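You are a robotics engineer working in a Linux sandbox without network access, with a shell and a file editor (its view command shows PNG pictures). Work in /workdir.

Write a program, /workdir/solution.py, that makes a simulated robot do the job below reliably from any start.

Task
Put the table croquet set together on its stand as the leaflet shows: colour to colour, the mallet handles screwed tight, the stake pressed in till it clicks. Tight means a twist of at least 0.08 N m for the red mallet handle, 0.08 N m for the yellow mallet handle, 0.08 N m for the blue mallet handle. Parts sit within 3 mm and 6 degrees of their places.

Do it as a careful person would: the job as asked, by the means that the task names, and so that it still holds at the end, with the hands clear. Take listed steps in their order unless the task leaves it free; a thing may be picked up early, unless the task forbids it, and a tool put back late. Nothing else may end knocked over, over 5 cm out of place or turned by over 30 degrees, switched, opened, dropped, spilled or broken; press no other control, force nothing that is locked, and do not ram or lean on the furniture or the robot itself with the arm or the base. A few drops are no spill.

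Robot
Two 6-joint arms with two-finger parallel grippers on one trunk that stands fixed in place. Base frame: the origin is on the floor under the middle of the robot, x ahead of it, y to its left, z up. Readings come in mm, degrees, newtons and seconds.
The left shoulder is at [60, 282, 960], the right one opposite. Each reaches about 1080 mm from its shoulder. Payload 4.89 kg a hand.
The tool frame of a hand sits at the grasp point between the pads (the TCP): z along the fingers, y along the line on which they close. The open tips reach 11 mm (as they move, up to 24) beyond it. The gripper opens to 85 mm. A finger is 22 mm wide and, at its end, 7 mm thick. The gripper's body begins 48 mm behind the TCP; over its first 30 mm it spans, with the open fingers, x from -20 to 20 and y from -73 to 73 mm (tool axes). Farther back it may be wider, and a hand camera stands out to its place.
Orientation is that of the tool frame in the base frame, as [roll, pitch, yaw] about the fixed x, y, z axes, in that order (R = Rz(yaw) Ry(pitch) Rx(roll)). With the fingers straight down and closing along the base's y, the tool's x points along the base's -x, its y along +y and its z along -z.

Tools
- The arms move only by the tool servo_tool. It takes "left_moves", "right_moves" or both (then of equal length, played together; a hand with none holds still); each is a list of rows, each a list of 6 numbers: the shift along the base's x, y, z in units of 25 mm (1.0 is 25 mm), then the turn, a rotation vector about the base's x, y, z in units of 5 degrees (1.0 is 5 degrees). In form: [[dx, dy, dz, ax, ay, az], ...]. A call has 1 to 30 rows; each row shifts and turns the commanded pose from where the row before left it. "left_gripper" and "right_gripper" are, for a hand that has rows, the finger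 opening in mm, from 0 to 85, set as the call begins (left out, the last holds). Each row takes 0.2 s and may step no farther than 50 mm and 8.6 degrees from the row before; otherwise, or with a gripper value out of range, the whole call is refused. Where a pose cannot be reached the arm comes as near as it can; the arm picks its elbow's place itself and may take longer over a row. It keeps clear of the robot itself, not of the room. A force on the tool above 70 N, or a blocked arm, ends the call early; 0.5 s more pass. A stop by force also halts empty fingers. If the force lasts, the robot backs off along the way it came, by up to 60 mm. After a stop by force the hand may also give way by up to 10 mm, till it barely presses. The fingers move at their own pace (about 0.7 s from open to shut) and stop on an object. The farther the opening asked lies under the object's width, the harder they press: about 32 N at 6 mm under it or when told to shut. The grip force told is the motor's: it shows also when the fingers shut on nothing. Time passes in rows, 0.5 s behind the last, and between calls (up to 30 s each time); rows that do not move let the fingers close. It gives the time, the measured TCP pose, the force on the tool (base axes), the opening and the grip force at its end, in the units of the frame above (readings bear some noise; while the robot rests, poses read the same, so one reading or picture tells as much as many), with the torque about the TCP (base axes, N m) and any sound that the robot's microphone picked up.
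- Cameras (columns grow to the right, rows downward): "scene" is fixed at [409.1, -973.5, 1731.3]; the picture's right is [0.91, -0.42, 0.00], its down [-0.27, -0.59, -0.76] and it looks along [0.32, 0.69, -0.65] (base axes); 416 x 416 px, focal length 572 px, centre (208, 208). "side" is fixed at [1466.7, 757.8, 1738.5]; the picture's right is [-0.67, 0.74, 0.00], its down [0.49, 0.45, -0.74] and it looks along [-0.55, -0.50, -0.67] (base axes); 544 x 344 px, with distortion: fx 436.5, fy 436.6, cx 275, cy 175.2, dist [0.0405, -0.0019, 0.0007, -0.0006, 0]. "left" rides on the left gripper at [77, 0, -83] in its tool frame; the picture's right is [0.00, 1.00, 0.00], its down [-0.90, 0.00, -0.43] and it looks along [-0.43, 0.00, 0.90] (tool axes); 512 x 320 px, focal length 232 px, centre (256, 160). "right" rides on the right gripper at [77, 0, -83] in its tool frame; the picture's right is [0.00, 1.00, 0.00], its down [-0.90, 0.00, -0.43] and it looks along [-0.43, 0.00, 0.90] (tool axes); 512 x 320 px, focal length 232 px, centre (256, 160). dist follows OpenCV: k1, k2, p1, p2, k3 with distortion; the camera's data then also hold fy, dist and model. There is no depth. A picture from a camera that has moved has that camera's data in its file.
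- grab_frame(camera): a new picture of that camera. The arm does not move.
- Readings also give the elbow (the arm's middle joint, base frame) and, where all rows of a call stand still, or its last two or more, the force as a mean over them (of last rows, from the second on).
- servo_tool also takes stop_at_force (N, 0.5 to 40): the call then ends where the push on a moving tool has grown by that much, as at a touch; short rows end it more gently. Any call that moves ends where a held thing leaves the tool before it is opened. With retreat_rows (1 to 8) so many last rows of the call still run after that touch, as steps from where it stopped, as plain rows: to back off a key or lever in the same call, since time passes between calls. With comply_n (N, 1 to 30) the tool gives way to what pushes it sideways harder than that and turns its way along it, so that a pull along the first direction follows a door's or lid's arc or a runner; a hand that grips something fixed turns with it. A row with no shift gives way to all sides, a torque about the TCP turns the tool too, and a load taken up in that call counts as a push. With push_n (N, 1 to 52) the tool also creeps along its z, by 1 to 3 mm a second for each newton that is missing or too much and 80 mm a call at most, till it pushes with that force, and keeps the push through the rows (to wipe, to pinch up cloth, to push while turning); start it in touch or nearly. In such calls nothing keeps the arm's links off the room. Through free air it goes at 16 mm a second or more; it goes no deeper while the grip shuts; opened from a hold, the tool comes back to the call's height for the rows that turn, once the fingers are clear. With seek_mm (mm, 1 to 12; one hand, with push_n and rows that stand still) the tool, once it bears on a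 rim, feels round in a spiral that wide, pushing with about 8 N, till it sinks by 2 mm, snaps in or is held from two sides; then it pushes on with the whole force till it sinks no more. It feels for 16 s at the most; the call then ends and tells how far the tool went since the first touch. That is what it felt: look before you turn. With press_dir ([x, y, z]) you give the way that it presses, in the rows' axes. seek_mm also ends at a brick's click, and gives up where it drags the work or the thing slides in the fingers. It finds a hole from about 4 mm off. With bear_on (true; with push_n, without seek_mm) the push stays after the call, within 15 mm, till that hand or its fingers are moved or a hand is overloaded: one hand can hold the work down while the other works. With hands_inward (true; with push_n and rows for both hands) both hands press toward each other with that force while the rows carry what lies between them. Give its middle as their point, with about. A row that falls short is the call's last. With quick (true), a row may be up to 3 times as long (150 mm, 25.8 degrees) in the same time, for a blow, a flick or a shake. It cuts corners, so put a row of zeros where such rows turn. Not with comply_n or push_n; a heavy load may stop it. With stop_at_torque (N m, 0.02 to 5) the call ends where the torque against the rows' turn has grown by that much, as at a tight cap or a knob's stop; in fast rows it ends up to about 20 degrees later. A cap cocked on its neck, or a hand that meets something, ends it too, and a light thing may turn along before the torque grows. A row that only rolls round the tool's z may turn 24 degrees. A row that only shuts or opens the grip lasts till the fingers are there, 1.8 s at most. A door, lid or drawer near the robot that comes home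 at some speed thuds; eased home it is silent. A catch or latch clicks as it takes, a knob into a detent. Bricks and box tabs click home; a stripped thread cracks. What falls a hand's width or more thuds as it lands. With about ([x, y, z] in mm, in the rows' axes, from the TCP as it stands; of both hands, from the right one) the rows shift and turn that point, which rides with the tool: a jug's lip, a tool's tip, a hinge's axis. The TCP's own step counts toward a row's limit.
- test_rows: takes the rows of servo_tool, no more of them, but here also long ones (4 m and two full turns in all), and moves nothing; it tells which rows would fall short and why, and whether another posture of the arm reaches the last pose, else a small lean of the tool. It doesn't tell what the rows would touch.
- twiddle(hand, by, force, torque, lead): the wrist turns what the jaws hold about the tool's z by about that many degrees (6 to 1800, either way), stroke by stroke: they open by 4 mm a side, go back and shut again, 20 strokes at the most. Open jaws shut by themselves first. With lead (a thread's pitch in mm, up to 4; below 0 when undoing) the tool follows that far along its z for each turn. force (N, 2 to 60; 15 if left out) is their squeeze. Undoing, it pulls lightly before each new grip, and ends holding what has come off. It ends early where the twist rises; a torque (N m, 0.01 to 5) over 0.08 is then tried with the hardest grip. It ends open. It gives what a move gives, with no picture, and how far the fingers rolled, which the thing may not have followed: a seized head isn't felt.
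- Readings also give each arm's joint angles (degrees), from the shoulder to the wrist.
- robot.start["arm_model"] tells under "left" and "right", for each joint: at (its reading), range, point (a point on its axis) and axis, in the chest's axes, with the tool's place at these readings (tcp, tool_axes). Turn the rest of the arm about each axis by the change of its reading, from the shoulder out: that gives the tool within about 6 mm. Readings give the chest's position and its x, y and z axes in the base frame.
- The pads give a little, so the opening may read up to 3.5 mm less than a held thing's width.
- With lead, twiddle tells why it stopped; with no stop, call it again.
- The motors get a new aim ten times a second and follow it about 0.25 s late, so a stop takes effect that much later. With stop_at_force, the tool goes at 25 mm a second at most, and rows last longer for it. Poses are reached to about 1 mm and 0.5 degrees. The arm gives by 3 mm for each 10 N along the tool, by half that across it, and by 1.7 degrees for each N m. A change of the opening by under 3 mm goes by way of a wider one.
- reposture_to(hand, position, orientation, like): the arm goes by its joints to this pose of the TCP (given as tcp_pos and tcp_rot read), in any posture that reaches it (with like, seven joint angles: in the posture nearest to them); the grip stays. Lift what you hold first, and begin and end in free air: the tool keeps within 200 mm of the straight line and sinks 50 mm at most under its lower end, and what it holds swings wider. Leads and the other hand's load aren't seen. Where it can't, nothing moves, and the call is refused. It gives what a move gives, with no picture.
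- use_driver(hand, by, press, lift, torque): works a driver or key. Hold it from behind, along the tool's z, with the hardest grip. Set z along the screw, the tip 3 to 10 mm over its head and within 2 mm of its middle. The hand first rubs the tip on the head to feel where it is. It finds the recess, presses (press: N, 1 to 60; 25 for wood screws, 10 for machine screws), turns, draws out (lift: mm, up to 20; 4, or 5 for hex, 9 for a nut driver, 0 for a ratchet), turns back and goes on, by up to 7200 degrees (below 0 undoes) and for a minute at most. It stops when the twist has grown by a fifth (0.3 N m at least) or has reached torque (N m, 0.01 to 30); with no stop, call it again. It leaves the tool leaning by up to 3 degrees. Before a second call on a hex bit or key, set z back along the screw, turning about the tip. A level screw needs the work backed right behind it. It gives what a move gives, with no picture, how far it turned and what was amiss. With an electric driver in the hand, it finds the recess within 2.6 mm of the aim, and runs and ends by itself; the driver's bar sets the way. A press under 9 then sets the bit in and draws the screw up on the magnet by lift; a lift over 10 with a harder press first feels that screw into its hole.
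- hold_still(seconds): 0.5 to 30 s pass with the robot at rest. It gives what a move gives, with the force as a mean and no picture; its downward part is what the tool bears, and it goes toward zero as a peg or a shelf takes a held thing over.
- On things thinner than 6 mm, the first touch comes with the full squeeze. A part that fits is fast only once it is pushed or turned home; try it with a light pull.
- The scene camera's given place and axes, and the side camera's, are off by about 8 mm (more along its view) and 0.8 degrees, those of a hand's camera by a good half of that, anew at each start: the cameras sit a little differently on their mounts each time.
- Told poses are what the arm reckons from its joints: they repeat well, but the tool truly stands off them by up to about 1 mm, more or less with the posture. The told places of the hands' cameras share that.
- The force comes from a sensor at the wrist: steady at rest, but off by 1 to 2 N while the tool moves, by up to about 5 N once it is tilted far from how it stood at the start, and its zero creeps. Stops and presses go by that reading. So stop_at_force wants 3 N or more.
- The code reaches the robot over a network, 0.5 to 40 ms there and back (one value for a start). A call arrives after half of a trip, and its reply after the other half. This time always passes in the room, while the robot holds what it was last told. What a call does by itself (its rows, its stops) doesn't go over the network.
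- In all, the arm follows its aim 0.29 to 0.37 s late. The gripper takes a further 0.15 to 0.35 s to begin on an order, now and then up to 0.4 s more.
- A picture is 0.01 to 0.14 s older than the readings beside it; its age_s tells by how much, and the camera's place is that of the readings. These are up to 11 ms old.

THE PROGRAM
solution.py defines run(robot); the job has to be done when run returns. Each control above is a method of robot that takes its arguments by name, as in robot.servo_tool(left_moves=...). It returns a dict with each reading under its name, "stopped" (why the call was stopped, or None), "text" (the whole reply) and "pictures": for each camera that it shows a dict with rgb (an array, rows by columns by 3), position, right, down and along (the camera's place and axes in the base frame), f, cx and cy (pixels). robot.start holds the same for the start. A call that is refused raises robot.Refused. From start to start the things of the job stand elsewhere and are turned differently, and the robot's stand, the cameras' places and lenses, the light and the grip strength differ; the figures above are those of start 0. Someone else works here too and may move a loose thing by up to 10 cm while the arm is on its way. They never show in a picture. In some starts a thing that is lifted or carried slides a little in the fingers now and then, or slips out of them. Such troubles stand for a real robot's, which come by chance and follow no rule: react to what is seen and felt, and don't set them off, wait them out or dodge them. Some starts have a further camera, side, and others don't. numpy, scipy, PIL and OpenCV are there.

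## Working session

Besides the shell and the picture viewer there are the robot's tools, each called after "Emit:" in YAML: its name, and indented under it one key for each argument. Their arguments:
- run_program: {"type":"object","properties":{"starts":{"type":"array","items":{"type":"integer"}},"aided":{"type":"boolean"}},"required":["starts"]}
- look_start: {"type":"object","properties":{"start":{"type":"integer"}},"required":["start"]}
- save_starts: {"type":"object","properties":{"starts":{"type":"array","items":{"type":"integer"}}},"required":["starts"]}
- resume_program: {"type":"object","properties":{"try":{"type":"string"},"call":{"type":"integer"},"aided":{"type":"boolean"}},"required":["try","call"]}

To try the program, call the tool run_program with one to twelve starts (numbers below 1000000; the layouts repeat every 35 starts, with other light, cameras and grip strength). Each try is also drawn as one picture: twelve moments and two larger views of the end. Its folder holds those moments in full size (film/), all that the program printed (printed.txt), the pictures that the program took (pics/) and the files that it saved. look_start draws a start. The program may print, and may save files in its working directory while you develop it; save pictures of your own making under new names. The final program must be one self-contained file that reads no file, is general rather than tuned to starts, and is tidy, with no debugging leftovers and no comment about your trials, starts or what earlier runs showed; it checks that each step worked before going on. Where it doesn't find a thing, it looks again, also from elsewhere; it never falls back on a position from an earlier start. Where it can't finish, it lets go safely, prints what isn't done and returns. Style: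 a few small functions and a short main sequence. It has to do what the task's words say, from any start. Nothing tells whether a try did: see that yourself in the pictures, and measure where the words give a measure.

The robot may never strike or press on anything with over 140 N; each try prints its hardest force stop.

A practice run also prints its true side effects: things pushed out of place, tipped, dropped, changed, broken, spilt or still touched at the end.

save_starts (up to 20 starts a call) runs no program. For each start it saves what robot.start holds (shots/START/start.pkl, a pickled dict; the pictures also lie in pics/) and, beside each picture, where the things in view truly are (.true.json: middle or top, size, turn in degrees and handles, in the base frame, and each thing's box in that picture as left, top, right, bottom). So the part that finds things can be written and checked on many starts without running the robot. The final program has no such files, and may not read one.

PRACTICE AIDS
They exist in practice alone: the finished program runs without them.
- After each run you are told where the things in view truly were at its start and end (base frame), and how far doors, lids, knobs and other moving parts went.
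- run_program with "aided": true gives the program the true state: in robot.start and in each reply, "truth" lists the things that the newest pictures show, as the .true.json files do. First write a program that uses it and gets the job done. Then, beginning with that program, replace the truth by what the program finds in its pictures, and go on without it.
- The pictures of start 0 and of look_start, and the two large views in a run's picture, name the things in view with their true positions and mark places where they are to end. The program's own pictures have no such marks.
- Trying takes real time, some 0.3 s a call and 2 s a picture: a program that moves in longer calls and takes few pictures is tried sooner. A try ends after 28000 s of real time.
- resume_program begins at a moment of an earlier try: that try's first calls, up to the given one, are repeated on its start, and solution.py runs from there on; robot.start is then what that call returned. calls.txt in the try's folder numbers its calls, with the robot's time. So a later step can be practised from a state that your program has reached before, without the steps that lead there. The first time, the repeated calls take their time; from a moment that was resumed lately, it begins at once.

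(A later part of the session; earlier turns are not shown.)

```bash
cd /workdir/dev; wc -l src/*; cat src/a_geometry.py src/b_vision.py
```

```text
  214 src/a_geometry.py
  267 src/b_vision.py
  295 src/c_motion.py
  171 src/d_find.py
  406 src/e_job.py
 1353 total
"""Put the table croquet set together on its stand, in the order of the leaflet.

Lengths are in mm and angles in degrees. A pose is a 4 x 4 matrix in the base frame.
Things are found by fitting the outlines of their shapes to the hand cameras' pictures.
"""
import copy
import itertools
import re
from dataclasses import dataclass

import cv2
import numpy as np
from numpy.linalg import inv, norm
from scipy.spatial.transform import Rotation

TABLE = 740.0
WORK_AREA = np.array([[570, -680], [1090, 680]])
COLOURS = ("red", "yellow", "blue")


class Trouble(Exception):
    """A step did not work out."""


# ------------------------------------------------------------------ geometry

def shift(x=0.0, y=0.0, z=0.0):
    pose = np.eye(4)
    pose[:3, 3] = x, y, z
    return pose


def turn(x=0.0, y=0.0, z=0.0):
    pose = np.eye(4)
    pose[:3, :3] = cv2.Rodrigues(np.radians([x, y, z], dtype=float))[0]
    return pose


def carried(pose, points):
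    """Points of a body's own frame, with the body at a pose (or at each of many)."""
    return points @ pose[..., :3, :3].swapaxes(-1, -2) + pose[..., None, :3, 3]


def step(start, end):
    """The shift and the rotation vector from one pose to another."""
    rotation = Rotation.from_matrix(end[:3, :3] @ start[:3, :3].T)
    return end[:3, 3] - start[:3, 3], rotation.as_rotvec(degrees=True)


def angle(a, b):
    """The angle between unit vectors."""
    return np.degrees(np.arccos(np.clip((a * b).sum(-1), -1, 1)))


def spins(count):
    return np.array([turn(z=360 * i / count) for i in range(count)])


def lathe(*profile):
    """Points on a body that is round about z, from pairs of radius and height."""
    return np.vstack([carried(spins(32), np.array([[r, 0, z]]))[:, 0] for r, z in profile])


def slab(a, b, corner, *heights):
    """Points on a rectangle with round corners and half sides a and b, at some heights."""
    arc = np.radians([0, 30, 60, 90])
    return np.array([[i * (a - corner + corner * np.cos(t)), j * (b - corner + corner * np.sin(t)), z]
                     for i in (-1, 1) for j in (-1, 1) for t in arc for z in heights])


def beads(blocks):
    """Spheres (x, y, z, radius) that fill blocks given as middle and half sides."""
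    spheres = []
    for block in blocks:
        radius = min(block[3:])
        lines = [c + np.linspace(radius - h, h - radius, 1 + int(np.ceil(2 * (h - radius) / max(radius, 6))))
                 for c, h in zip(block[:3], block[3:])]
        spheres += [(*point, radius) for point in itertools.product(*lines)]
    return np.array(spheres)


UP = np.array([0, 0, 1.0])
DOWN = turn(y=180)


# ------------------------------------------------------------------ the parts

@dataclass(eq=False)
class Part:
    name: str
    kind: str
    pieces: list        # convex shapes as (points, paint); a later one covers an earlier one
    probes: list        # (point, paint) for the coarse search, which starts from the first
    blocks: list        # middle and half sides, for keeping clear
    rests: list         # ways it may lie: (attitude, height of the first probe over the table, yaws to try)
    twins: np.ndarray   # turns that leave it the same
    grips: list         # holds with which it can be put in place: (tool pose in its frame, width, cost)
    seat: np.ndarray = None     # its place in the stand's frame
    catches: list = ()          # holds for taking it up when it has fallen over, to hand it on
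    touches: list = ()          # holds for the work on it once it is in its seat
    girth: float = 0.0          # how far from the z axis its probes show
    pose: np.ndarray = None     # where it was last seen
    mounted: bool = False       # it is on the stand
    clicked: bool = False
    done: bool = False
    failures: int = 0

    def centre(self, pose=None):
        return carried(self.pose if pose is None else pose, np.array([self.blocks[0][:3]], float))[..., 0, :]

    def anchor(self, pose):
        return carried(pose, np.array([self.probes[0][0]], float))[..., 0, :]


def upright(pose):
    return pose[..., 2, 2] > 0.75


def grips(point, yaw, width, backs, leans=range(-30, 61, 15), cost=0):
    """Holds on a point of a part, from its top or leaning; a positive lean brings the camera on top."""
    return [(shift(*point) @ turn(z=yaw) @ DOWN @ turn(y=lean) @ shift(z=-back), width, cost + 2 * i + abs(lean) / 15)
            for lean in leans for i, back in enumerate(backs)]


ACROSS = (-105, -90, -75, 75, 90, 105)


def make_stand():
    base = np.vstack([slab(135, 77.5, 2, 1, 18.5), slab(133.5, 76, 1, 20)])
    pieces, probes = [(base, "wood")], [((0, 34, 27), "yellow")]
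    blocks, holds = [(0, 0, 10, 135, 77.5, 10), (0, -58, 28, 131, 5, 8)], []
    for u, colour in zip((-88, 0, 88), COLOURS):
        pieces += [(slab(37.8, 17.8, 0.1, 20, 29.3) + (u, 50, 0), colour),
                   (lathe((12.7, 20), (12.7, 24)) + (u, -6, 0), colour)]
        probes += [((u + i, v, 27), colour) for i, v in ((-25, 34), (25, 34), (-25, 66), (25, 66), (-10, -6), (10, -6))]
        probes += [((u + i, -30, 20), "wood") for i in (-30, 30)]
        blocks += [(u, 50, 24.7, 37.8, 17.8, 4.7)]
        holds += grips((u, 50, 24), 0, 35.6, (21,), cost=abs(u) / 20) + grips((u, 50, 24), 180, 35.6, (21,), cost=abs(u) / 20)
    pieces += [(lathe((2.4, 36)) + (i * u, -58, 0), "hole") for u in (26, 68, 84, 126) for i in (-1, 1)]
    probes += [((u, v, 20), "wood") for u in (-105, -47, 47, 105) for v in (-70, -45)]
    return Part("stand", "stand", pieces, probes, blocks, [(np.eye(4), 27, 90)], spins(1), holds)


def make_head(colour, u):
    body = carried(turn(y=90), np.vstack([slab(12.9, 12.9, 5, -31, 31), slab(11.2, 11.2, 4, -33, 33)]))
    probes = [((x, y, 3), colour) for x, y in ((0, 0), (0, -9), (0, 9), (-16, -7), (-16, 7), (16, -7), (16, 7), (-30, 0), (30, 0))]
    rests = [(np.eye(4), 19, 24), (turn(y=90), 36, 12)]
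    holds = grips((0, 0, 0), 0, 26, (20, 24)) + grips((0, 0, 0), 90, 66, (13, 17, 21), cost=12)
    catches = grips((0, 0, 0), 90, 66, (13, 17), (0, *ACROSS, 150, 180, -150))
    catches += [(turn(x=roll) @ turn(y=90) @ hold, width, cost)
                for roll in range(0, 360, 90) for hold, width, cost in grips((0, 0, 19), 0, 26, (24,), (-20, 0, 20), 8)]
    return Part(f"{colour} mallet head", "head", [(body, colour), (lathe((5.3, 13)), "hole")], probes,
                [(0, 0, 0, 33, 13, 13)], rests, spins(2), holds, shift(u, 50, 33), catches)


def make_ball(colour, u):
    body = lathe(*[(16.1 * np.cos(t), 16.1 * np.sin(t)) for t in np.radians(np.arange(-85, 86, 10))])
    probes = [((0, 0, 0), colour)] + [(point, colour) for point in lathe((11, 0))[::4]]
    twins = np.array([spin @ turn(y=lean) for spin in spins(12) for lean in (0, 15, 30, -15, -30)])
    return Part(f"{colour} ball", "ball", [(body, colour)], probes, [(0, 0, 0, 16, 16, 16)], [(np.eye(4), 20, 1)], twins,
                [(DOWN @ shift(z=-back), 32, back - 13) for back in (13, 18)], shift(u, -6, 38))


def make_handle(colour, u):
    pieces = [(lathe((7.5, 12), (7.5, 15)), "pale"), (lathe((6, 15), (6, 142)), "pale"),
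              (lathe((6.5, 142), (8, 145), (8, 199), (6, 202)), colour)]
    probes = [((0, 0, z), colour) for z in (172, 147, 155, 163, 181, 189, 197)] + [((0, 0, z), "pale") for z in (130, 105, 80)]
    rests = [(np.eye(4), 180, 1), (turn(y=90), 14, 72)]
    catches = [hold for z in (110, 70) for hold in grips((0, 0, z), 0, 12, (12, 18, 21), ACROSS, (110 - z) / 10)]
    return Part(f"{colour} mallet handle", "handle", pieces, probes, [(0, 0, 101, 8, 8, 101)], rests, spins(24),
                grips((0, 0, 178), 0, 16, (10, 18, 22, 26)), shift(u, 50, 43), catches, grips((0, 0, 178), 0, 34, (18,), (0,)), 7)


def make_hoop(number, u):
    leg = lathe((0.5, 0), (1.5, 1), (1.5, 60))
    bar = carried(shift(z=66.5) @ turn(y=90), lathe((1.5, -14), (1.5, 14)))
    pieces = [(leg + (21, 0, 0), "wire"), (leg - (21, 0, 0), "wire"), (bar, "wire")]
    probes = [((x, 0, 66.5), "white") for x in (0, -15, -8, 8, 15)] + [((x, 0, z), "wire") for x in (-21, 21) for z in (56, 42, 28)]
    rests = [(np.eye(4), 74.5, 48), (turn(x=90), 7, 48)]
    catches = grips((21, 0, 22), 90, 3, (14, 22.5), ACROSS) + grips((-21, 0, 22), 90, 3, (14, 22.5), ACROSS)
    catches += grips((21, 0, 22), 0, 3, (14,), (-90,)) + grips((21, 0, 22), 180, 3, (14,), (90,))
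    leans = range(-30, 46, 15)      # only in the hoop's plane: pads that lie askew to the wire twist it in its holes
    return Part(f"hoop {number}", "hoop", pieces, probes, [(0, 0, 34, 22.5, 1.5, 34)], rests, spins(2),
                grips((0, 0, 66.5), 0, 3, (10, 17), leans), shift(u, -58, 20), catches, grips((0, 0, 66.5), 0, 24, (17.5,)))


def make_stake():
    bands = ((15, 62, "pale"), (62, 71, "blue band"), (75, 84, "yellow"), (88, 97, "red band"))
    pieces = [(lathe((7, low), (7, high)), paint) for low, high, paint in bands] + [(lathe((7, 97), (7, 99), (3, 108)), "pale")]
    probes = [((0, 0, z), paint) for z, paint in ((92.5, "red band"), (79.5, "yellow"), (66.5, "blue band"), (45, "pale"), (102, "pale"))]
    rests = [(np.eye(4), 101.5, 1), (turn(y=90), 13, 36)]
    catches = [hold for z in (45, 20) for hold in grips((0, 0, z), 0, 14, (12, 19, 22), ACROSS, (45 - z) / 10)]
    return Part("stake", "stake", pieces, probes, [(0, 0, 54, 7, 7, 54)], rests, spins(24),
                grips((0, 0, 86), 0, 14, (12, 19, 23, 27)), shift(0, -58, 22), catches, grips((0, 0, 108), 0, 0, (24,)), 7)


def make_parts():
    """The parts, in the order of the leaflet's steps."""
    parts = [make(colour, u) for make in (make_head, make_ball, make_handle) for colour, u in zip(COLOURS, (-88, 0, 88))]
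    return parts + [make_hoop(i + 1, u) for i, u in enumerate((-105, -47, 47, 105))] + [make_stake()]


def finger_blocks(opening):
    """Both fingers in the tool frame; their tips swing forward as they close."""
    tip = 24.3 - 57 * (1 - np.sqrt(1 - (opening / 114 - 0.105) ** 2))
    inner = opening / 2
    return [block for s in (-1, 1) for block in (
        (0, s * (inner + 3.6), tip - 19, 11, 3.6, 19),
        (0, s * (inner + 7), tip - 29, 11, 7, 14),
        (0, s * (inner + 14), tip - 57, 14, 14, 14))]


HAND_BLOCKS = [(0, 0, -70, 22, 62, 22), (0, 0, -150, 42, 42, 70), (52, 0, -108, 30, 14, 14), (82, 0, -93, 27, 27, 27)]


# ------------------------------------------------------------------ seeing

def ramp(value, width):
    return np.clip(0.5 + value / width, 0, 1).astype(np.float32)


def peaks(image, width):
    """How far an image rises in spots and lines that are narrower than a width."""
    return cv2.morphologyEx(image, cv2.MORPH_TOPHAT, np.ones((width, width), np.uint8))


def sample(image, pixels):
    flat = pixels.reshape(-1, 2).astype(np.float32)
    rows = np.vstack([flat, np.zeros((-len(flat) % 512, 2), np.float32)]).reshape(-1, 512, 2)
    values = cv2.remap(image, rows, None, cv2.INTER_LINEAR, borderMode=cv2.BORDER_REPLICATE)
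    return values.reshape(-1, *image.shape[2:])[:len(flat)].reshape(pixels.shape[:-1] + image.shape[2:])


def table_grid(pitch):
    """Points on the table top, as rows along x and columns along y."""
    x, y = np.meshgrid(*[np.arange(low, high, pitch) for low, high in WORK_AREA.T], indexing="ij")
    return np.stack([x, y, np.full(x.shape, TABLE)], -1)


class View:
    """A picture of a hand camera, with a map for each paint."""

    def __init__(self, picture, tool, opening, mount, tint=None):
        self.rgb = cv2.GaussianBlur(picture["rgb"].astype(np.float32), (0, 0), 0.6)
        self.focal, self.centre = picture["f"], np.array([picture["cx"], picture["cy"]]) - 0.5
        told = shift(*picture["position"])
        told[:3, :3] = Rotation.from_matrix(np.array([picture["right"], picture["down"], picture["along"]]).T).as_matrix()
        self.camera, self.tool = told @ mount, tool
        self.open = np.zeros(self.rgb.shape[:2], np.float32)
        self.open[3:-3, 3:-3] = 1
        for block in finger_blocks(opening) + [(0, 0, -60, 20, 70, 12)]:
            self.hide(carried(tool, slab(*block[3:5], 0.1, -block[5], block[5]) + block[:3]))
        light = np.log(self.rgb + 4)
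        hue = light[..., :2] - light[..., 1:]
        self.tint = self.table_tint(hue) if tint is None else tint
        a, b = np.moveaxis(np.float32(hue - self.tint), -1, 0)
        wire = int(np.clip(700 / max(self.camera[2, 3] - 830, 1), 2, 6))
        ridge = peaks(light[..., 2], 11)
        ridge -= 0.03 * cv2.medianBlur(np.uint8(100 * ridge.clip(0, 2)), 21)  # a speckled floor has no wires
        white = ramp(ridge - 0.08, 0.2) * ramp(0.25 - abs(b - 0.05), 0.15) * ramp(0.2 - abs(a), 0.15)
        shaded = ramp(peaks(-a, 11) - 0.1, 0.1) * ramp(0.3 - abs(b - 0.15), 0.15) * ramp(0.2 - abs(a - 0.05), 0.15)
        patches = cv2.dilate(cv2.blur(white, (4 * wire + 3,) * 2), np.ones((4 * wire + 3,) * 2, np.uint8))
        red, blue = a - 0.5 * b, -b - 0.5 * a
        self.paint = {
            "red": ramp(red - 0.5, 0.3),
            "yellow": ramp(b - 0.7 * a - 0.5, 0.3) * ramp(0.5 - a, 0.2),
            "blue": ramp(blue - 0.25, 0.3),
            "red band": np.maximum(ramp(red - 0.5, 0.3), ramp(peaks(red, 7) - 0.17, 0.15)),
            "blue band": np.maximum(ramp(blue - 0.25, 0.3), ramp(peaks(blue, 7) - 0.25, 0.2)),
            "wood": ramp(a - 0.07, 0.15),
            "table": ramp(0.06 - a, 0.1) * ramp(b - 0.05, 0.1) * ramp(light[..., 1] - 3.9, 0.3),
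            "pale": ramp(b - 0.3 - 0.3 * a, 0.15) * ramp(0.85 - b, 0.2) * ramp(a - 0.08, 0.1),
            "white": white * ramp(0.55 - patches, 0.1),
            "wire": np.maximum(white, shaded),
            "hole": ramp(peaks(-np.log(self.rgb.max(2) + 4), 29) - 0.3, 0.3)}
        self.blot = {name: cv2.dilate(paint, np.ones((3, 3), np.uint8)) for name, paint in self.paint.items()}

    def table_tint(self, hue):
        """The camera's colour cast, from the green table top."""
        pixels = self.project(table_grid(10).reshape(-1, 3))
        hues = sample(hue, pixels[sample(self.open, pixels) > 0.9])
        green = hues[abs(hues[:, 0] - np.percentile(hues[:, 0], 25)) < 0.05]
        return np.median(green, 0) - (-0.05, 0.18)

    def project(self, points, camera=None):
        camera = self.camera if camera is None else camera
        local = (points - camera[:3, 3]) @ camera[:3, :3]
        return self.centre + self.focal * local[..., :2] / np.maximum(local[..., 2:], 5)

    def hide(self, points):
        """Leave out the part of the picture that a convex shape covers."""
        corners = cv2.convexHull(np.int32(self.project(points).round()))
        cv2.fillConvexPoly(self.open, corners, 0)
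        cv2.polylines(self.open, [corners], True, 0, 2)

    def without(self, parts):
        """This picture with some parts left out."""
        view = copy.copy(self)
        view.open = self.open.copy()
        for part in parts:
            for points, _ in part.pieces:
                view.hide(carried(part.pose, points))
        return view

    def spots(self, paint, height):
        """Points at a height over the work area that show a paint, about 3 mm apart."""
        rows, columns = np.nonzero(self.paint[paint] * self.open > 0.55)
        rays = np.c_[(np.c_[columns, rows] - self.centre) / self.focal, np.ones(len(rows))] @ self.camera[:3, :3].T
        rays = rays[rays[:, 2] < -0.4]
        points = self.camera[:3, 3] + rays * (height - self.camera[2, 3]) / rays[:, 2:]
        points = points[((points[:, :2] > WORK_AREA[0]) & (points[:, :2] < WORK_AREA[1])).all(1)]
        return points[np.unique((points[:, :2] / 3).round() @ (1000, 1), return_index=True)[1]]

    def outward(self, part, poses):
        """For poses of a round part, the way from its axis to the side that the camera sees."""
        way, axis = self.camera[:3, 3] - part.anchor(poses), poses[:, :3, 2]
        way -= axis * (way * axis).sum(1, keepdims=True)
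        return part.girth * way / (norm(way, axis=1, keepdims=True) + 1e-6)

    def edges(self, part, pose, camera, reach):
        """Points of a part's visible outlines with their normals, and how far out the picture has an edge (or nan)."""
        found = [np.zeros((0, 7))]
        covered = np.zeros(self.open.shape, np.float32)
        for points, paint in part.pieces[::-1]:
            if paint == "hole" and pose[:3, 2] @ (camera[:3, 3] - pose[:3, 3]) < 40:
                continue
            points, normals = outline(points, self.project(carried(pose, points), camera))
            pixels = self.project(carried(pose, points), camera)
            seen = sample(self.open, pixels + 2 * normals) * sample(self.open, pixels) - sample(covered, pixels + normals) > 0.9
            cv2.fillConvexPoly(covered, np.int32(16 * pixels), 1, shift=4)
            if seen.any():
                offset = self.nearest_edge(pixels[seen], normals[seen], paint, reach)
                found.append(np.c_[points[seen], normals[seen], (pixels * normals).sum(1)[seen] + offset, offset])
        return np.vstack(found)

    def nearest_edge(self, pixels, normals, paint, reach):
        """How far along each normal a paint ends in an edge of the picture (or nan)."""
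        offsets = np.arange(-reach - 2, reach + 2.1, 0.5)
        across = pixels[:, None] + offsets[:, None] * normals[:, None]
        inside, colour = sample(self.paint[paint], across), sample(self.rgb, across)
        slope = norm(colour[:, 5:-3] - colour[:, 3:-5], axis=2)
        gate = np.maximum(inside[:, :-8], inside[:, 2:-6]) * (1 - 0.7 * inside[:, 8:])
        peak = (slope >= np.roll(slope, 1, 1)) & (slope > np.roll(slope, -1, 1)) & (slope > 5) & (gate > 0.25)
        peak[:, [0, -1]] = False
        merit = peak * gate * np.sqrt(slope) * np.exp(-0.5 * (offsets[4:-4] / reach) ** 2)
        best, each = merit.argmax(1).clip(1, slope.shape[1] - 2), np.arange(len(pixels))
        before, at, after = (slope[each, best + i] for i in (-1, 0, 1))
        offset = offsets[4:-4][best] + 0.25 * (after - before) / np.maximum(2 * at - before - after, 1e-3)
        return np.where(merit.max(1) > 0, offset, np.nan)


def outline(points, pixels):
    """Evenly spread points on the outline of a convex shape, with its outward normals in the picture."""
    corners = cv2.convexHull(pixels.astype(np.float32), returnPoints=False).ravel()
    following = np.roll(corners, -1)
    sides = pixels[following] - pixels[corners]
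    lengths = norm(sides, axis=1) + 1e-9
    starts = np.r_[0, np.cumsum(lengths)]
    along = np.linspace(0, starts[-1], int(np.clip(starts[-1] / 2.5, 8, 200)), endpoint=False)
    k = np.searchsorted(starts, along, "right") - 1
    share = ((along - starts[k]) / lengths[k])[:, None]
    return points[corners[k]] * (1 - share) + points[following[k]] * share, sides[k, ::-1] * (1, -1) / lengths[k, None]


def fit(views, part, pose, pivot, spread, reaches=(9, 5, 2, 2), seen=None):
    """Move a part about a pivot till its outlines lie on the pictures' edges.

    spread holds the likely shifts and turns in the pivot's axes; six more free the camera's mount too.
    seen holds a first pose for each picture, where these differ. Gives the pose and the change of the mount."""
    spread = np.r_[spread, np.zeros(12 - len(spread))]
    free, local = np.eye(12)[spread > 0] * spread, inv(pivot) @ pose

    def unpack(x):
        x = x @ free
        return pivot @ shift(*x[:3]) @ turn(*x[3:6]) @ local, shift(*x[6:9]) @ turn(*x[9:])

    def misses(x):
        pose, mount = unpack(x)
        return np.concatenate([(view.project(carried(pose, e[:, :3]), view.camera @ mount) * e[:, 3:5]).sum(1) - e[:, 5]
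                               for view, e in zip(views, edges)])

    x, unit = np.zeros(len(free)), np.eye(len(free))
    for reach in reaches:
        pose, mount = unpack(x)
        edges = [view.edges(part, start, view.camera @ mount, reach) for view, start in zip(views, seen or [pose] * len(views))]
        edges, seen = [e[np.isfinite(e[:, 6])] for e in edges], None
        for _ in range(3):
            miss = misses(x)
            slopes = np.stack([(misses(x + 1e-3 * one) - miss) / 1e-3 for one in unit], 1)
            weighted = 0.4 * slopes.T / (1 + (miss / (0.25 * reach)) ** 2)
            x = x - np.linalg.solve(weighted @ slopes + unit, weighted @ miss + x)
    return unpack(x)


def painted(views, part, poses):
    """For each pose, the share of a part's probes that show their paint; near pictures count more."""
    total, count = np.zeros(len(poses)), np.zeros(len(poses))
    for view in views:
        points = carried(poses, np.array([point for point, _ in part.probes], float)) + view.outward(part, poses)[:, None]
        weight = np.minimum(1, 480 / norm(points[:, 0] - view.camera[:3, 3], axis=1)) ** 4
        for pixels, (_, paint) in zip(view.project(points).swapaxes(0, 1), part.probes):
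            seen = weight * sample(view.open, pixels)
            total += seen * sample(view.blot[paint], pixels)
            count += seen
    return total / np.maximum(count, min(0.4 * len(part.probes), 5))


def match(views, part, pose):
    """How well a part at a pose agrees with the pictures, from 0 to 1."""
    offsets = np.concatenate([view.edges(part, pose, view.camera, 2)[:, 6] for view in views])
    return np.nansum(np.exp(-0.5 * offsets ** 2)) / max(len(offsets), 12) * painted(views, part, pose[None])[0]


def likeliest(views, part, poses, margin=0.07):
    """The pose that matches best and its score. The first stands unless another is clearly better."""
    scores = np.array([match(views, part, pose) for pose in poses])
    best = scores.argmax() if scores.max() > scores[0] + margin else 0
    return poses[best], scores[best]


def refine(views, part, pose):
    """The pose of a free part and its score, from a rough pose. It most likely lies or stands level."""
    pivot = shift(*part.anchor(pose))
    if part.kind in ("stand", "ball"):
        return likeliest(views, part, [fit(views, part, pose, pivot, (8, 8, 0, 0, 0, 4) if part.kind == "stand" else (8, 8, 3, 0, 0, 0))[0]])
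    axis = pose[:3, abs(pose[2, :3]).argmax()]
    tilt = np.cross(axis * np.sign(axis[2]), UP)
    level = pivot @ turn(*tilt / (norm(tilt) + 1e-9) * np.degrees(np.arcsin(norm(tilt)))) @ inv(pivot) @ pose
    if part.kind != "head" and pose[2, 2] > 0.9:
        return likeliest(views, part, [fit(views, part, level, pivot, (6, 6, 0, 0.4, 0.4, 8))[0]])
    tries = [(pose, 0.3), (pose, 8)] + [(level, 0.3)] * int(norm(tilt) > 0.02)
    return likeliest(views, part, [fit(views, part, start, pivot, (6, 6, 3, sway, sway, 8))[0] for start, sway in tries])


def shows_hole(view, pose):
    """Whether a mallet head has its hole on the face that a pose has it on."""
    return sample(view.paint["hole"], view.project(carried(pose, lathe((3, 13))))).mean() > 0.4


def leg_tip(view, pose):
    """How far the nearer tip of a hoop, seen edge on, lies from where a pose has it. Wire is greyer than the wood behind."""
    near = np.sign((inv(pose) @ view.camera)[0, 3])
    offsets = np.array(list(itertools.product(np.arange(-8, 8.1, 0.25), np.arange(-4, 4.1, 0.25), [0])))
    along = np.arange(-4.75, 5, 0.5)
    points = np.array([(near * (22.3 + x), y, 0) for y in (-3, 0, 3) for x in along])
    light = np.log(sample(view.rgb, view.project(carried(pose, offsets[:, None] + points))) + 4)
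    grey = (light[..., 2] - light[..., 0]).reshape(len(offsets), 3, -1)
    ridge = grey[:, 1] - grey[:, ::2].mean(1)
    return offsets[(ridge @ -np.sign(along)).argmax()]


def over(stand, points, margin=0):
    return (abs(carried(inv(stand), points)[..., :2]) < np.add((135, 77.5), margin)).all(-1)


def guesses(views, part, stand, doubt, count=6):
    """Rough poses at which a part's probes show their paints, the best and least doubtful first, apart from each other."""
    anchor, paint = part.probes[0]
    poses = [np.zeros((0, 4, 4))]
    for view, (attitude, height, yaws) in itertools.product(views, part.rests):
        spots = view.spots(paint, TABLE + height)
        if stand is not None:
            raised = view.spots(paint, TABLE + height + 18)
            spots = np.vstack([spots[~over(stand, spots)], raised[over(stand, raised)]])
        if len(spots):
            spots = spots[::1 + len(spots) * yaws // 25000]
            turned = np.tile(spins(yaws) @ attitude @ shift(*-np.array(anchor)), (len(spots), 1, 1))
            turned[:, :3, 3] += np.repeat(spots, yaws, 0)
            turned[:, :3, 3] -= view.outward(part, turned)
            poses.append(turned[np.argsort(-painted([view], part, turned))[:600]])
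    poses = np.concatenate(poses)
    if not len(poses):
        return
    share, middles = painted(views, part, poses), part.centre(poses)
    merit = (share > 0.45) * (1 + share - 0.5 * doubt(poses))
    for _ in range(count):
        best = merit.argmax()
        if merit[best] == 0:
            return
        yield poses[best]
        merit[norm(middles - middles[best], axis=1) < 14] = 0
```

```bash
cd /workdir/dev; cat src/c_motion.py src/d_find.py
```

```text
# ------------------------------------------------------------------ moving

class Arm:
    """One arm with its hand and camera. Both arms share the latest readings."""

    kind = "hand"

    def __init__(self, robot, readings, side):
        self.robot, self.readings, self.side = robot, readings, side
        self.sign = 1 if side == "left" else -1
        self.base = np.array([60, 420 * self.sign, 960.0])
        self.home = shift(660, 460 * self.sign, 1090) @ DOWN
        self.mount, self.tint, self.calibrated = np.eye(4), None, False
        self.load = None    # the part in the fingers and the tool's pose in its frame
        self.width = 0.0    # of what the fingers last closed on

    @property
    def pose(self):
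        pose = shift(*self.readings[f"{self.side}_tcp_pos"])
        pose[:3, :3] = Rotation.from_euler("xyz", self.readings[f"{self.side}_tcp_rot"], degrees=True).as_matrix()
        return pose

    @property
    def opening(self):
        return self.readings[f"{self.side}_opening"]

    @property
    def weight(self):
        return -self.readings[f"{self.side}_force"][2]

    @property
    def blocks(self):
        return finger_blocks(self.opening) + HAND_BLOCKS

    def holds(self):
        """Whether the load is still between the fingers."""
        if self.opening < 0.5 * self.width:
            self.load = None
        return self.load is not None

    def call(self, control, **arguments):
        try:
            reply = getattr(self.robot, control)(**arguments)
        except self.robot.Refused as refusal:
            raise Trouble(f"{control} was refused: {refusal}") from None
        self.readings.update(reply)
        return reply

    def view(self):
        picture = self.call("grab_frame", camera=self.side)["pictures"][self.side]
        view = View(picture, self.pose, self.opening, self.mount, self.tint)
        self.tint = view.tint
        return view

    def rows(self, rows, opening=None, **options):
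        if opening is not None:
            options[f"{self.side}_gripper"] = float(np.clip(opening, 0, 85))
        return self.call("servo_tool", **{f"{self.side}_moves": [list(map(float, row)) for row in rows]}, **options)

    def grip(self, opening):
        self.rows([np.zeros(6)], opening)

    def follow(self, poses, opening=None, **options):
        """Pass through poses, a row for each. Gives the last reply."""
        for first in range(0, len(poses), 28):
            way = [self.pose, *poses[first:first + 28]]
            steps = [step(a, b) for a, b in zip(way, way[1:])]
            reply = self.rows([np.r_[d / 25, w / 5] for d, w in steps] + [np.zeros(6)] * 2, opening, **options)
            opening = None
            if self.load and not self.holds():
                raise Trouble("it slipped out of the fingers")
            if reply["stopped"]:
                break
        return reply

    def line(self, goal, pace=20, **options):
        """Go straight to a pose, by rows of at most pace mm."""
        start = self.pose
        d, w = step(start, goal)
        count = int(max(norm(d) / pace, norm(w) / 6)) + 1
        return self.follow([shift(*start[:3, 3] + d * s) @ turn(*w * s) @ shift(*-start[:3, 3]) @ start
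                            for s in np.arange(1, count + 1) / count], **options)

    def settle(self, goal, within=0.6):
        """Go straight to a pose and take out what the arm is off by."""
        for _ in range(3):
            d, w = step(self.pose, goal)
            if norm(d) < within and norm(w) < 0.6:
                return
            self.line(goal)

    def wrist(self, poses):
        """For tool poses: the arm's heading and the axis across it, the wrist's middle and the wrist link's way."""
        middle = poses[:, :3, 3] - 242 * poses[:, :3, 2]
        x, y = (middle - self.base)[:, :2].T
        heading = np.arctan2(y, x) + self.sign * np.arcsin(133 / np.maximum(np.hypot(x, y), 134))
        across = np.c_[-np.sin(heading), np.cos(heading), np.zeros(len(poses))]
        link = np.cross(poses[:, :3, 2], across)
        return heading, across, middle, link / (norm(link, axis=1, keepdims=True) + 1e-9)

    def strain(self, poses):
        """How near tool poses are to the arm's limits: 0 is easy, 1 or more cannot be done."""
        _, across, middle, link = self.wrist(poses)
        stretch = norm(middle - 100 * link + 133 * self.sign * across - self.base, axis=1)
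        roll, sideways = angle(-poses[:, :3, 0], link), abs((poses[:, :3, 2] * across).sum(1))
        return np.max([(stretch - 770) / 40, (380 - stretch) / 60, (roll - 138) / 33, (sideways - 0.6) / 0.3], 0).clip(0)

    def links(self, poses):
        """Spheres along the wrist, the forearm and the upper arm, for each tool pose."""
        _, across, middle, link = self.wrist(poses)
        inward = -133 * self.sign * across
        bend = middle - 100 * link
        way = bend - inward - self.base
        stretch = norm(way, axis=1, keepdims=True)
        along = np.minimum((425 ** 2 - 392 ** 2 + stretch ** 2) / (2 * stretch), 425)
        elbow = self.base + (along * way + np.sqrt(425 ** 2 - along ** 2) * np.cross(way, across)) / stretch
        chain = ((middle, bend, 52), (bend, bend - inward, 52), (bend - inward, elbow, 50), (elbow + inward, self.base + inward, 65))
        return np.stack([np.c_[a + (b - a) * s, np.full(len(a), r)] for a, b, r in chain for s in np.linspace(0, 1, 5)], 1)

    def unfold(self, pose):
        """A pose as position, lean and yaw, the yaw such that it changes smoothly within the wrist's range."""
        heading, _, _, link = self.wrist(pose[None])
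        axis = np.cross(-UP, pose[:3, 2])
        lean = axis / (norm(axis) + 1e-9) * angle(-UP, pose[:3, 2])
        level = turn(*-lean) @ pose @ DOWN
        roll = np.arctan2(link[0] @ pose[:3, 1], -link[0] @ pose[:3, 0])
        near = np.degrees(heading[0] - roll)
        yaw = near + (np.degrees(np.arctan2(level[1, 0], level[0, 0])) - near + 180) % 360 - 180
        return np.r_[pose[:3, 3], lean[:2], yaw]


def fold(points):
    """The poses for rows of position, lean and yaw."""
    zero = np.zeros((len(points), 1))
    rotation = Rotation.from_rotvec(np.c_[points[:, 3:5], zero], degrees=True) * Rotation.from_euler("z", points[:, 5:], degrees=True)
    poses = np.tile(np.eye(4), (len(points), 1, 1))
    poses[:, :3, :3], poses[:, :3, 3] = rotation.as_matrix(), points[:, :3]
    return poses @ DOWN


def extent(change):
    """How many path samples a change of position, lean and yaw takes."""
    return np.maximum(norm(change[..., :3], axis=-1) / 12, norm(change[..., 3:], axis=-1) / 3.5)


def between(*points):
    """Path samples along straight lines through some points, without the first."""
    return np.vstack([np.linspace(a, b, int(extent(b - a)) + 2)[1:] for a, b in zip(points, points[1:])])


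class Bench:
    """The arms and what is known about the things on the table."""

    def __init__(self, robot):
        readings = dict(robot.start)
        self.left, self.right = self.arms = [Arm(robot, readings, side) for side in ("left", "right")]
        self.stand, self.parts = make_stand(), make_parts()
        self.room = None    # for each cell of the table, how far off the nearest thing or edge is
        self.walls = np.array([950.0, 625.0])   # where the leaflet and the furniture to the left may begin
        self.rack = None    # where the handles stood at first
        self.mirages = []   # kinds and places at which a close look found nothing
        self.rolls = itertools.cycle((90, 180, -90, 180))       # lead to each face of a mallet head in turn
        self.random = np.random.default_rng(0)

    def other(self, arm):
        return self.left if arm is self.right else self.right

    def holder(self):
        return next((arm for arm in self.arms if arm.holds()), None)

    def known(self):
        return [part for part in self.parts if part.pose is not None]

    def seat(self, part):
        return self.stand.pose @ part.seat

    def set_stand(self, pose):
        for part in self.parts:
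            if part.mounted:
                part.pose = pose @ inv(self.stand.pose) @ part.pose
        self.stand.pose = pose

    def clearance(self, arm, poses, opening, ignore=(), floor=TABLE + 35, laden=True):
        """For tool poses, how far the arm and its load stay from everything else."""
        spheres = beads(finger_blocks(opening) + HAND_BLOCKS)
        if arm.load and laden:
            part, hold = arm.load
            load = beads(part.blocks)
            spheres = np.vstack([spheres, np.c_[carried(inv(hold), load[:, :3]), load[:, 3]]])
            ignore = [*ignore, part]
        links = arm.links(poses)
        points = np.concatenate([carried(poses, spheres[:, :3]), links[..., :3]], 1)
        radii = np.r_[spheres[:, 3], links[0, :, 3]]
        x, y, z = np.moveaxis(points, -1, 0)
        walls = np.maximum(np.minimum(self.walls[0] + 0.45 * (z - TABLE) - x, self.walls[1] - y), z - 1005)
        gaps = np.minimum(walls, radii + 4 * (z - radii - floor))
        for thing in [self.stand, *self.known(), *(other for other in self.arms if other.load and other is not arm)]:
            if thing.pose is not None and thing not in ignore:
                local = carried(inv(thing.pose), points)
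                for block in thing.blocks:
                    corner = min(*block[3:], {"stand": 1, "hand": 3, "head": 4}.get(thing.kind, 16))
                    outside = (abs(local - block[:3]) - block[3:] + corner).clip(0)
                    gaps = np.minimum(gaps, np.sqrt((outside ** 2).sum(-1)) - corner)
        return (gaps - radii).min(1)

    def apart(self, arm, poses):
        """For tool poses, how far the two arms stay from each other."""
        def spheres(arm, poses):
            hand = np.concatenate([carried(poses, np.array([[15, 0, -50.0], [20, 0, -130]])), np.full((len(poses), 2, 1), 90)], 2)
            return np.concatenate([hand, arm.links(poses)], 1)
        mine, its = spheres(arm, poses)[:, :, None], spheres(self.other(arm), self.other(arm).pose[None])
        gaps = norm(mine[..., :3] - its[..., :3], axis=-1) - mine[..., 3] - its[..., 3]
        if self.other(arm).load:
            gaps[:, :2, :2] = np.inf    # the hands meet, and clearance has their true shapes
        return gaps.min((1, 2))

    def route(self, arm, goal, opening):
        """Path samples to a pose that keep clear of everything. Trees of clear lines grow from both ends till they meet."""
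        start, end = arm.unfold(arm.pose), arm.unfold(goal)
        ends = fold(np.array([start, end]))
        slack = self.clearance(arm, ends, opening) - 1
        limit, spacing = max(1, arm.strain(ends).max() + 0.02), min(20, self.apart(arm, ends).min() - 5)
        edge = min(640, start[0] - 1, end[0] - 1)       # the way stays over the table

        def fine(points):
            poses = fold(points)
            need = np.min([slack[i] + 2 * extent(points - point) for i, point in enumerate((start, end))], 0).clip(max=18)
            return (points[:, 0].min() > edge and arm.strain(poses).max() < limit and self.apart(arm, poses).min() > spacing
                    and (self.clearance(arm, poses, opening) >= need).all())

        def joined(a, b):
            return fine(between(a, b)[::-5]) and fine(between(a, b))

        def shortened(chain):
            reached = next(i for i in range(len(chain) - 1, 0, -1) if i == 1 or joined(chain[0], chain[i]))
            return chain[:1] + (shortened(chain[reached:]) if reached < len(chain) - 1 else chain[-1:])

        def vias():
            for height, point in itertools.product(np.arange(max(start[2], end[2]) + 30, 1140, 30), (start, end)):
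                yield np.r_[point[:2], height, point[3:]]
            for scale in np.geomspace(0.5, 2, 2000) * self.random.uniform(0.3, 1, 2000):
                point = start + (end - start) * self.random.uniform(-0.3, 1.3, 2).clip(0, 1).repeat(3)
                yield point + scale * self.random.normal((-40, 0, 120, 0, 0, 0), (70, 70, 60, 10, 10, 15))

        if joined(start, end):
            return between(start, end)
        trees = [[start]], [[end]]
        for via in (via for via in vias() if fine(via[None])):
            chains = [min(tree, key=lambda chain: extent(via - chain[-1])) + [via] for tree in trees]
            reached = [joined(*chain[-2:]) for chain in chains]
            if all(reached):
                return between(*shortened(chains[0] + chains[1][-2::-1]))
            for tree, chain in itertools.compress(zip(trees, chains), reached):
                tree.append(chain)
        raise Trouble("there is no clear way for the arm")

    def travel(self, arm, goal, opening=None):
        """Take a hand to a pose through free air, the other arm out of the way unless it holds something out."""
        crowded = self.apart(arm, fold(between(arm.unfold(arm.pose), arm.unfold(goal)))).min() < 100
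        if crowded and goal is not arm.home and not self.other(arm).load:
            self.park(self.other(arm))
        if opening is not None and opening < arm.opening - 3:
            arm.grip(opening)
        path = self.route(arm, goal, max(arm.opening, opening or 0))
        reply = arm.follow(fold(path)[::-2][::-1], opening if opening and opening > arm.opening + 3 else None)
        if reply["stopped"] or norm(step(arm.pose, goal)[0]) > 10:
            raise Trouble(f"the {arm.side} arm did not get there ({reply['stopped']})")

    def park(self, arm):
        if norm(step(arm.pose, arm.home)[0]) > 10:
            self.travel(arm, arm.home)

    def viewpoint(self, arm, point, distance, yaw=0):
        """A clear pose from which the camera sees a point, near to a distance and to a yaw from the arm's heading."""
        heading = np.degrees(np.arctan2(*(point - arm.base)[1::-1]))
        options = np.array(list(itertools.product(range(-150, 151, 15), (0, 40, 80, 130), (0, 15, 30), (0, 50, 100))))
        poses = np.array([shift(*point) @ turn(z=heading) @ shift(-back) @ turn(y=-lean) @ turn(z=roll) @ DOWN
                          @ shift(0.33 * (distance + far) - 77, 0, 83 - 0.94 * (distance + far))
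                          for roll, far, lean, back in options])
        strain = arm.strain(poses)
        cost = abs(options - (yaw, 0, 0, 0)) @ (0.1, 0.04, 0.15, 0.05) + 3 * strain + 100 * (strain > 0.9)
        best = np.argsort(cost)[:120]
        clear = self.clearance(arm, poses[best], arm.opening) > 18
        if cost[best[clear.argmax()]] > 100 or not clear.any():
            raise Trouble("there is no place to look from")
        return poses[best[clear.argmax()]]

    def look(self, arm, point, distance, yaw=0):
        self.travel(arm, self.viewpoint(arm, point, distance, yaw))
        return arm.view()

    def nearest_arm(self, point):
        return min(self.arms, key=lambda arm: norm(point - arm.base))


# ------------------------------------------------------------------ finding things

POSTS = {"left": ((680, 100), (800, 300), (680, 480)), "right": ((680, -100), (820, -300), (680, -450))}
SURE, FAIR = 0.4, 0.3       # scores for a thing that may be anywhere and for one that is expected


def scan(bench, offset):
    """For each arm, pictures of its half of the table from above."""
    return {arm: [photograph(bench, arm, shift(*np.add(post, offset), 1090) @ DOWN) for post in POSTS[arm.side]]
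            for arm in bench.arms}


def photograph(bench, arm, pose):
    bench.travel(arm, pose, opening=0)
    return arm.view()


def nearest_views(views, point):
    far = [norm(view.camera[:3, 3] - point) + 1000 * (1 - sample(view.open, view.project(point[None]))[0]) for view in views]
    return [view for view, distance in zip(views, far) if distance < 1.75 * min(far)]


def search(bench, views, part):
    """The best pose at which pictures show a part, and its score."""
    def doubt(poses):
        """Fallen over, standing far from the rack, and at a place that misled before."""
        middles, odd = part.centre(poses), ~upright(poses)
        if part.kind in ("hoop", "stake") and bench.rack is not None:
            odd = odd | (norm(middles - bench.rack, axis=-1) > 290)
        return 0.2 * odd + 0.4 * np.any([norm(middles - point, axis=-1) < 20 for kind, point in bench.mirages if kind == part.kind], 0)

    stand = None if part is bench.stand else bench.stand.pose
    return max((refine(nearest_views(views, part.anchor(guess)), part, guess) for guess in guesses(views, part, stand, doubt)),
               key=lambda found: (found[1] > SURE, found[1] - doubt(found[0])), default=(None, 0))


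def calibrate(bench, arm, far):
    """Find how a hand's camera sits on its mount, from far and near pictures of the stand."""
    stand = bench.stand
    views = far + [bench.look(arm, stand.pose[:3, 3], 270, yaw) for yaw in (-75, 75)]
    seen = [search(bench, [view], stand) for view in views]
    seen = [pose if score > FAIR else stand.pose for pose, score in seen]
    pose, change = fit(views, stand, stand.pose, stand.pose, (12, 12, 0, 0, 0, 3, 5, 5, 7, 0.7, 0.7, 0.7), (12, 6, 3, 2, 2), seen)
    for view in views:
        view.camera = view.camera @ change
    if min(match([view], stand, pose) for view in (views[0], *views[-2:])) < 0.5:
        raise Trouble("the pictures of the stand disagree")
    arm.mount, arm.calibrated, stand.pose = change, True, pose


def survey(bench, wanted):
    """Find the stand and the loose parts; look again from elsewhere while a wanted one is missing."""
    missing = [part for part in bench.parts if not part.mounted]
    for offset in ((0, 0), (-30, 70), (30, -70)):
        pictures = scan(bench, offset + bench.random.uniform(-15, 15, 2))
        pose, score = max((search(bench, far[:1], bench.stand) for far in pictures.values()), key=lambda found: found[1])
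        if score < FAIR:
            continue
        bench.set_stand(pose)
        for arm, far in pictures.items():
            if not arm.calibrated:
                calibrate(bench, arm, far)
        views = sum(pictures.values(), [])
        missing = find_parts(bench, views, missing)
        bench.room = free_room(bench, views)
        review(bench, views)
        if not set(missing) & set(wanted):
            return
    raise Trouble("it was not found")


def find_parts(bench, views, parts):
    """Find parts, the big ones first, leaving out of the pictures what is explained. Gives those not found."""
    for part in parts:
        part.pose = None
    for part in parts:
        pose, score = in_seat(bench, nearest_views(views, bench.seat(part)[:3, 3]), part)
        if score > SURE and part.kind != "head":
            part.pose, part.mounted = pose, True
    views = [view.without(bench.known()) for view in views]
    loose = [part for part in parts if not part.mounted]
    for part in sorted(loose, key=lambda part: part.kind in ("ball", "stake", "hoop")):
        pose, score = search(bench, views, part)
        if score > SURE:
            part.pose = pose
            views = [view.without([part]) for view in views]
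            if bench.rack is None and part.kind == "handle":
                bench.rack = part.centre()
    hoops = [part for part in bench.parts if part.kind == "hoop" and not part.mounted]
    poses = sorted((hoop.pose for hoop in hoops), key=lambda pose: 1e9 if pose is None else norm(step(pose, bench.stand.pose)[0]))
    for hoop, pose in zip(hoops, poses):
        hoop.pose = pose
    return [part for part in bench.parts if part.pose is None]


def review(bench, views):
    """Put balls and hoops back on the list that no longer show in their seats."""
    for part in bench.parts:
        if part.done and part.kind in ("ball", "hoop"):
            part.done = in_seat(bench, nearest_views(views, part.centre()), part)[1] > 0.2


def free_room(bench, views):
    """For each 5 mm cell of the table, the distance to the nearest thing or edge, the stand aside."""
    grid = table_grid(5)
    free = np.max([sample(view.paint["table"] * view.open, view.project(grid)) for view in views], 0) > 0.5
    free = free & (grid[..., 0] < bench.walls[0]) | over(bench.stand.pose, grid, 12)
    free = cv2.morphologyEx(np.uint8(free), cv2.MORPH_CLOSE, np.ones((2, 2), np.uint8))
    for part in bench.known():
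        if part.kind == "ball" and not part.mounted:    # the table shows under a ball
            free[norm(grid[..., :2] - part.centre()[:2], axis=-1) < 16] = 0
    return 5 * cv2.distanceTransform(np.pad(free, 1), cv2.DIST_L2, 5)[1:-1, 1:-1]


def see(bench, view, part):
    """Take the place of the stand or of a loose part from a close picture. It may have been moved a little way."""
    rest = view.without([other for other in bench.known() if other is not part])
    pose, score = refine([rest if part is bench.stand else view], part, part.pose)
    if score < 0.55:
        found, better = search(bench, [rest], part)
        if better > score + 0.05 and norm(part.centre(found) - part.centre()) < 140:
            pose, score = found, better
    if score < FAIR + 0.05:
        bench.mirages.append((part.kind, part.centre()))
        raise Trouble(f"the {part.kind} is not where it was")
    if part is bench.stand:
        bench.set_stand(pose)
    else:
        part.pose = pose
        bench.walls = np.maximum(bench.walls, part.centre()[:2] + (40, 70))


def see_load(arm, view):
    """Take from a picture how a part sits between the fingers. Most likely it has not slid."""
    part, hold = arm.load
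    pinch, pose = view.tool @ shift(z=10), view.tool @ inv(hold)
    if part.kind == "hoop":
        part.pose = pose @ shift(*leg_tip(view, pose))
    else:
        turns = np.array({"ball": (0, 0, 0), "head": (0.3, 0.4, 0.7)}.get(part.kind, (0.3, 1, 0.7)))
        poses = [fit([view], part, pose, pinch, (1, 0.4, 1, *turns), (4, 2, 2))[0]]
        for slid, swung in itertools.product((0, 9), (0, -8, 8) if turns[1] >= 1 else (0,)):
            start = pinch @ shift(z=slid) @ turn(y=swung) @ inv(pinch) @ pose
            poses.append(fit([view], part, start, pinch, (2, 0.4, 4, *turns * (1, 4, 2)), (10, 5, 2, 2))[0])
        pose, score = likeliest([view], part, poses, 0.13)
        part.pose = pose if score > FAIR else poses[0]
    arm.load = part, inv(part.pose) @ view.tool


def in_seat(bench, views, part):
    """The pose and score of a part in its seat, moved only as the seat lets it."""
    snug = (0.5, 0.5, 0.5, 0.3, 0.3, 0.5)
    ways = {"handle": [(shift(z=-9), snug, 3), (shift(), (0.5, 0.5, 1, 2, 2, 0), 12)],
            "hoop": [(turn(x=lean), (0.5, 0.5, 0.5, 4, 0.5, 0.5), 5) for lean in (0, -5, 5)],
            "stake": [(shift(), snug, 3), (shift(z=8), (0.5, 0.5, 3, 1, 1, 0), 6)]}.get(part.kind, [(shift(), snug, 2)])
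    seat = bench.seat(part)
    views = [view.without([other for other in bench.known() if other is not part and
                           norm(other.centre() - view.camera[:3, 3]) < norm(part.centre(seat) - view.camera[:3, 3])]) for view in views]
    return likeliest(views, part, [fit(views, part, seat @ start, seat, spread, (reach, 2, 2))[0] for start, spread, reach in ways])


def check(bench, view, part):
    """Make sure from a close picture that a part is in its seat. Gives its pose in the seat's frame."""
    see(bench, view, bench.stand)
    part.pose, score = in_seat(bench, [view], part)
    part.mounted = score > FAIR and (part.kind != "head" or shows_hole(view, part.pose))
    if not part.mounted:
        raise Trouble("it does not sit in its place")
    return inv(bench.seat(part)) @ part.pose
```

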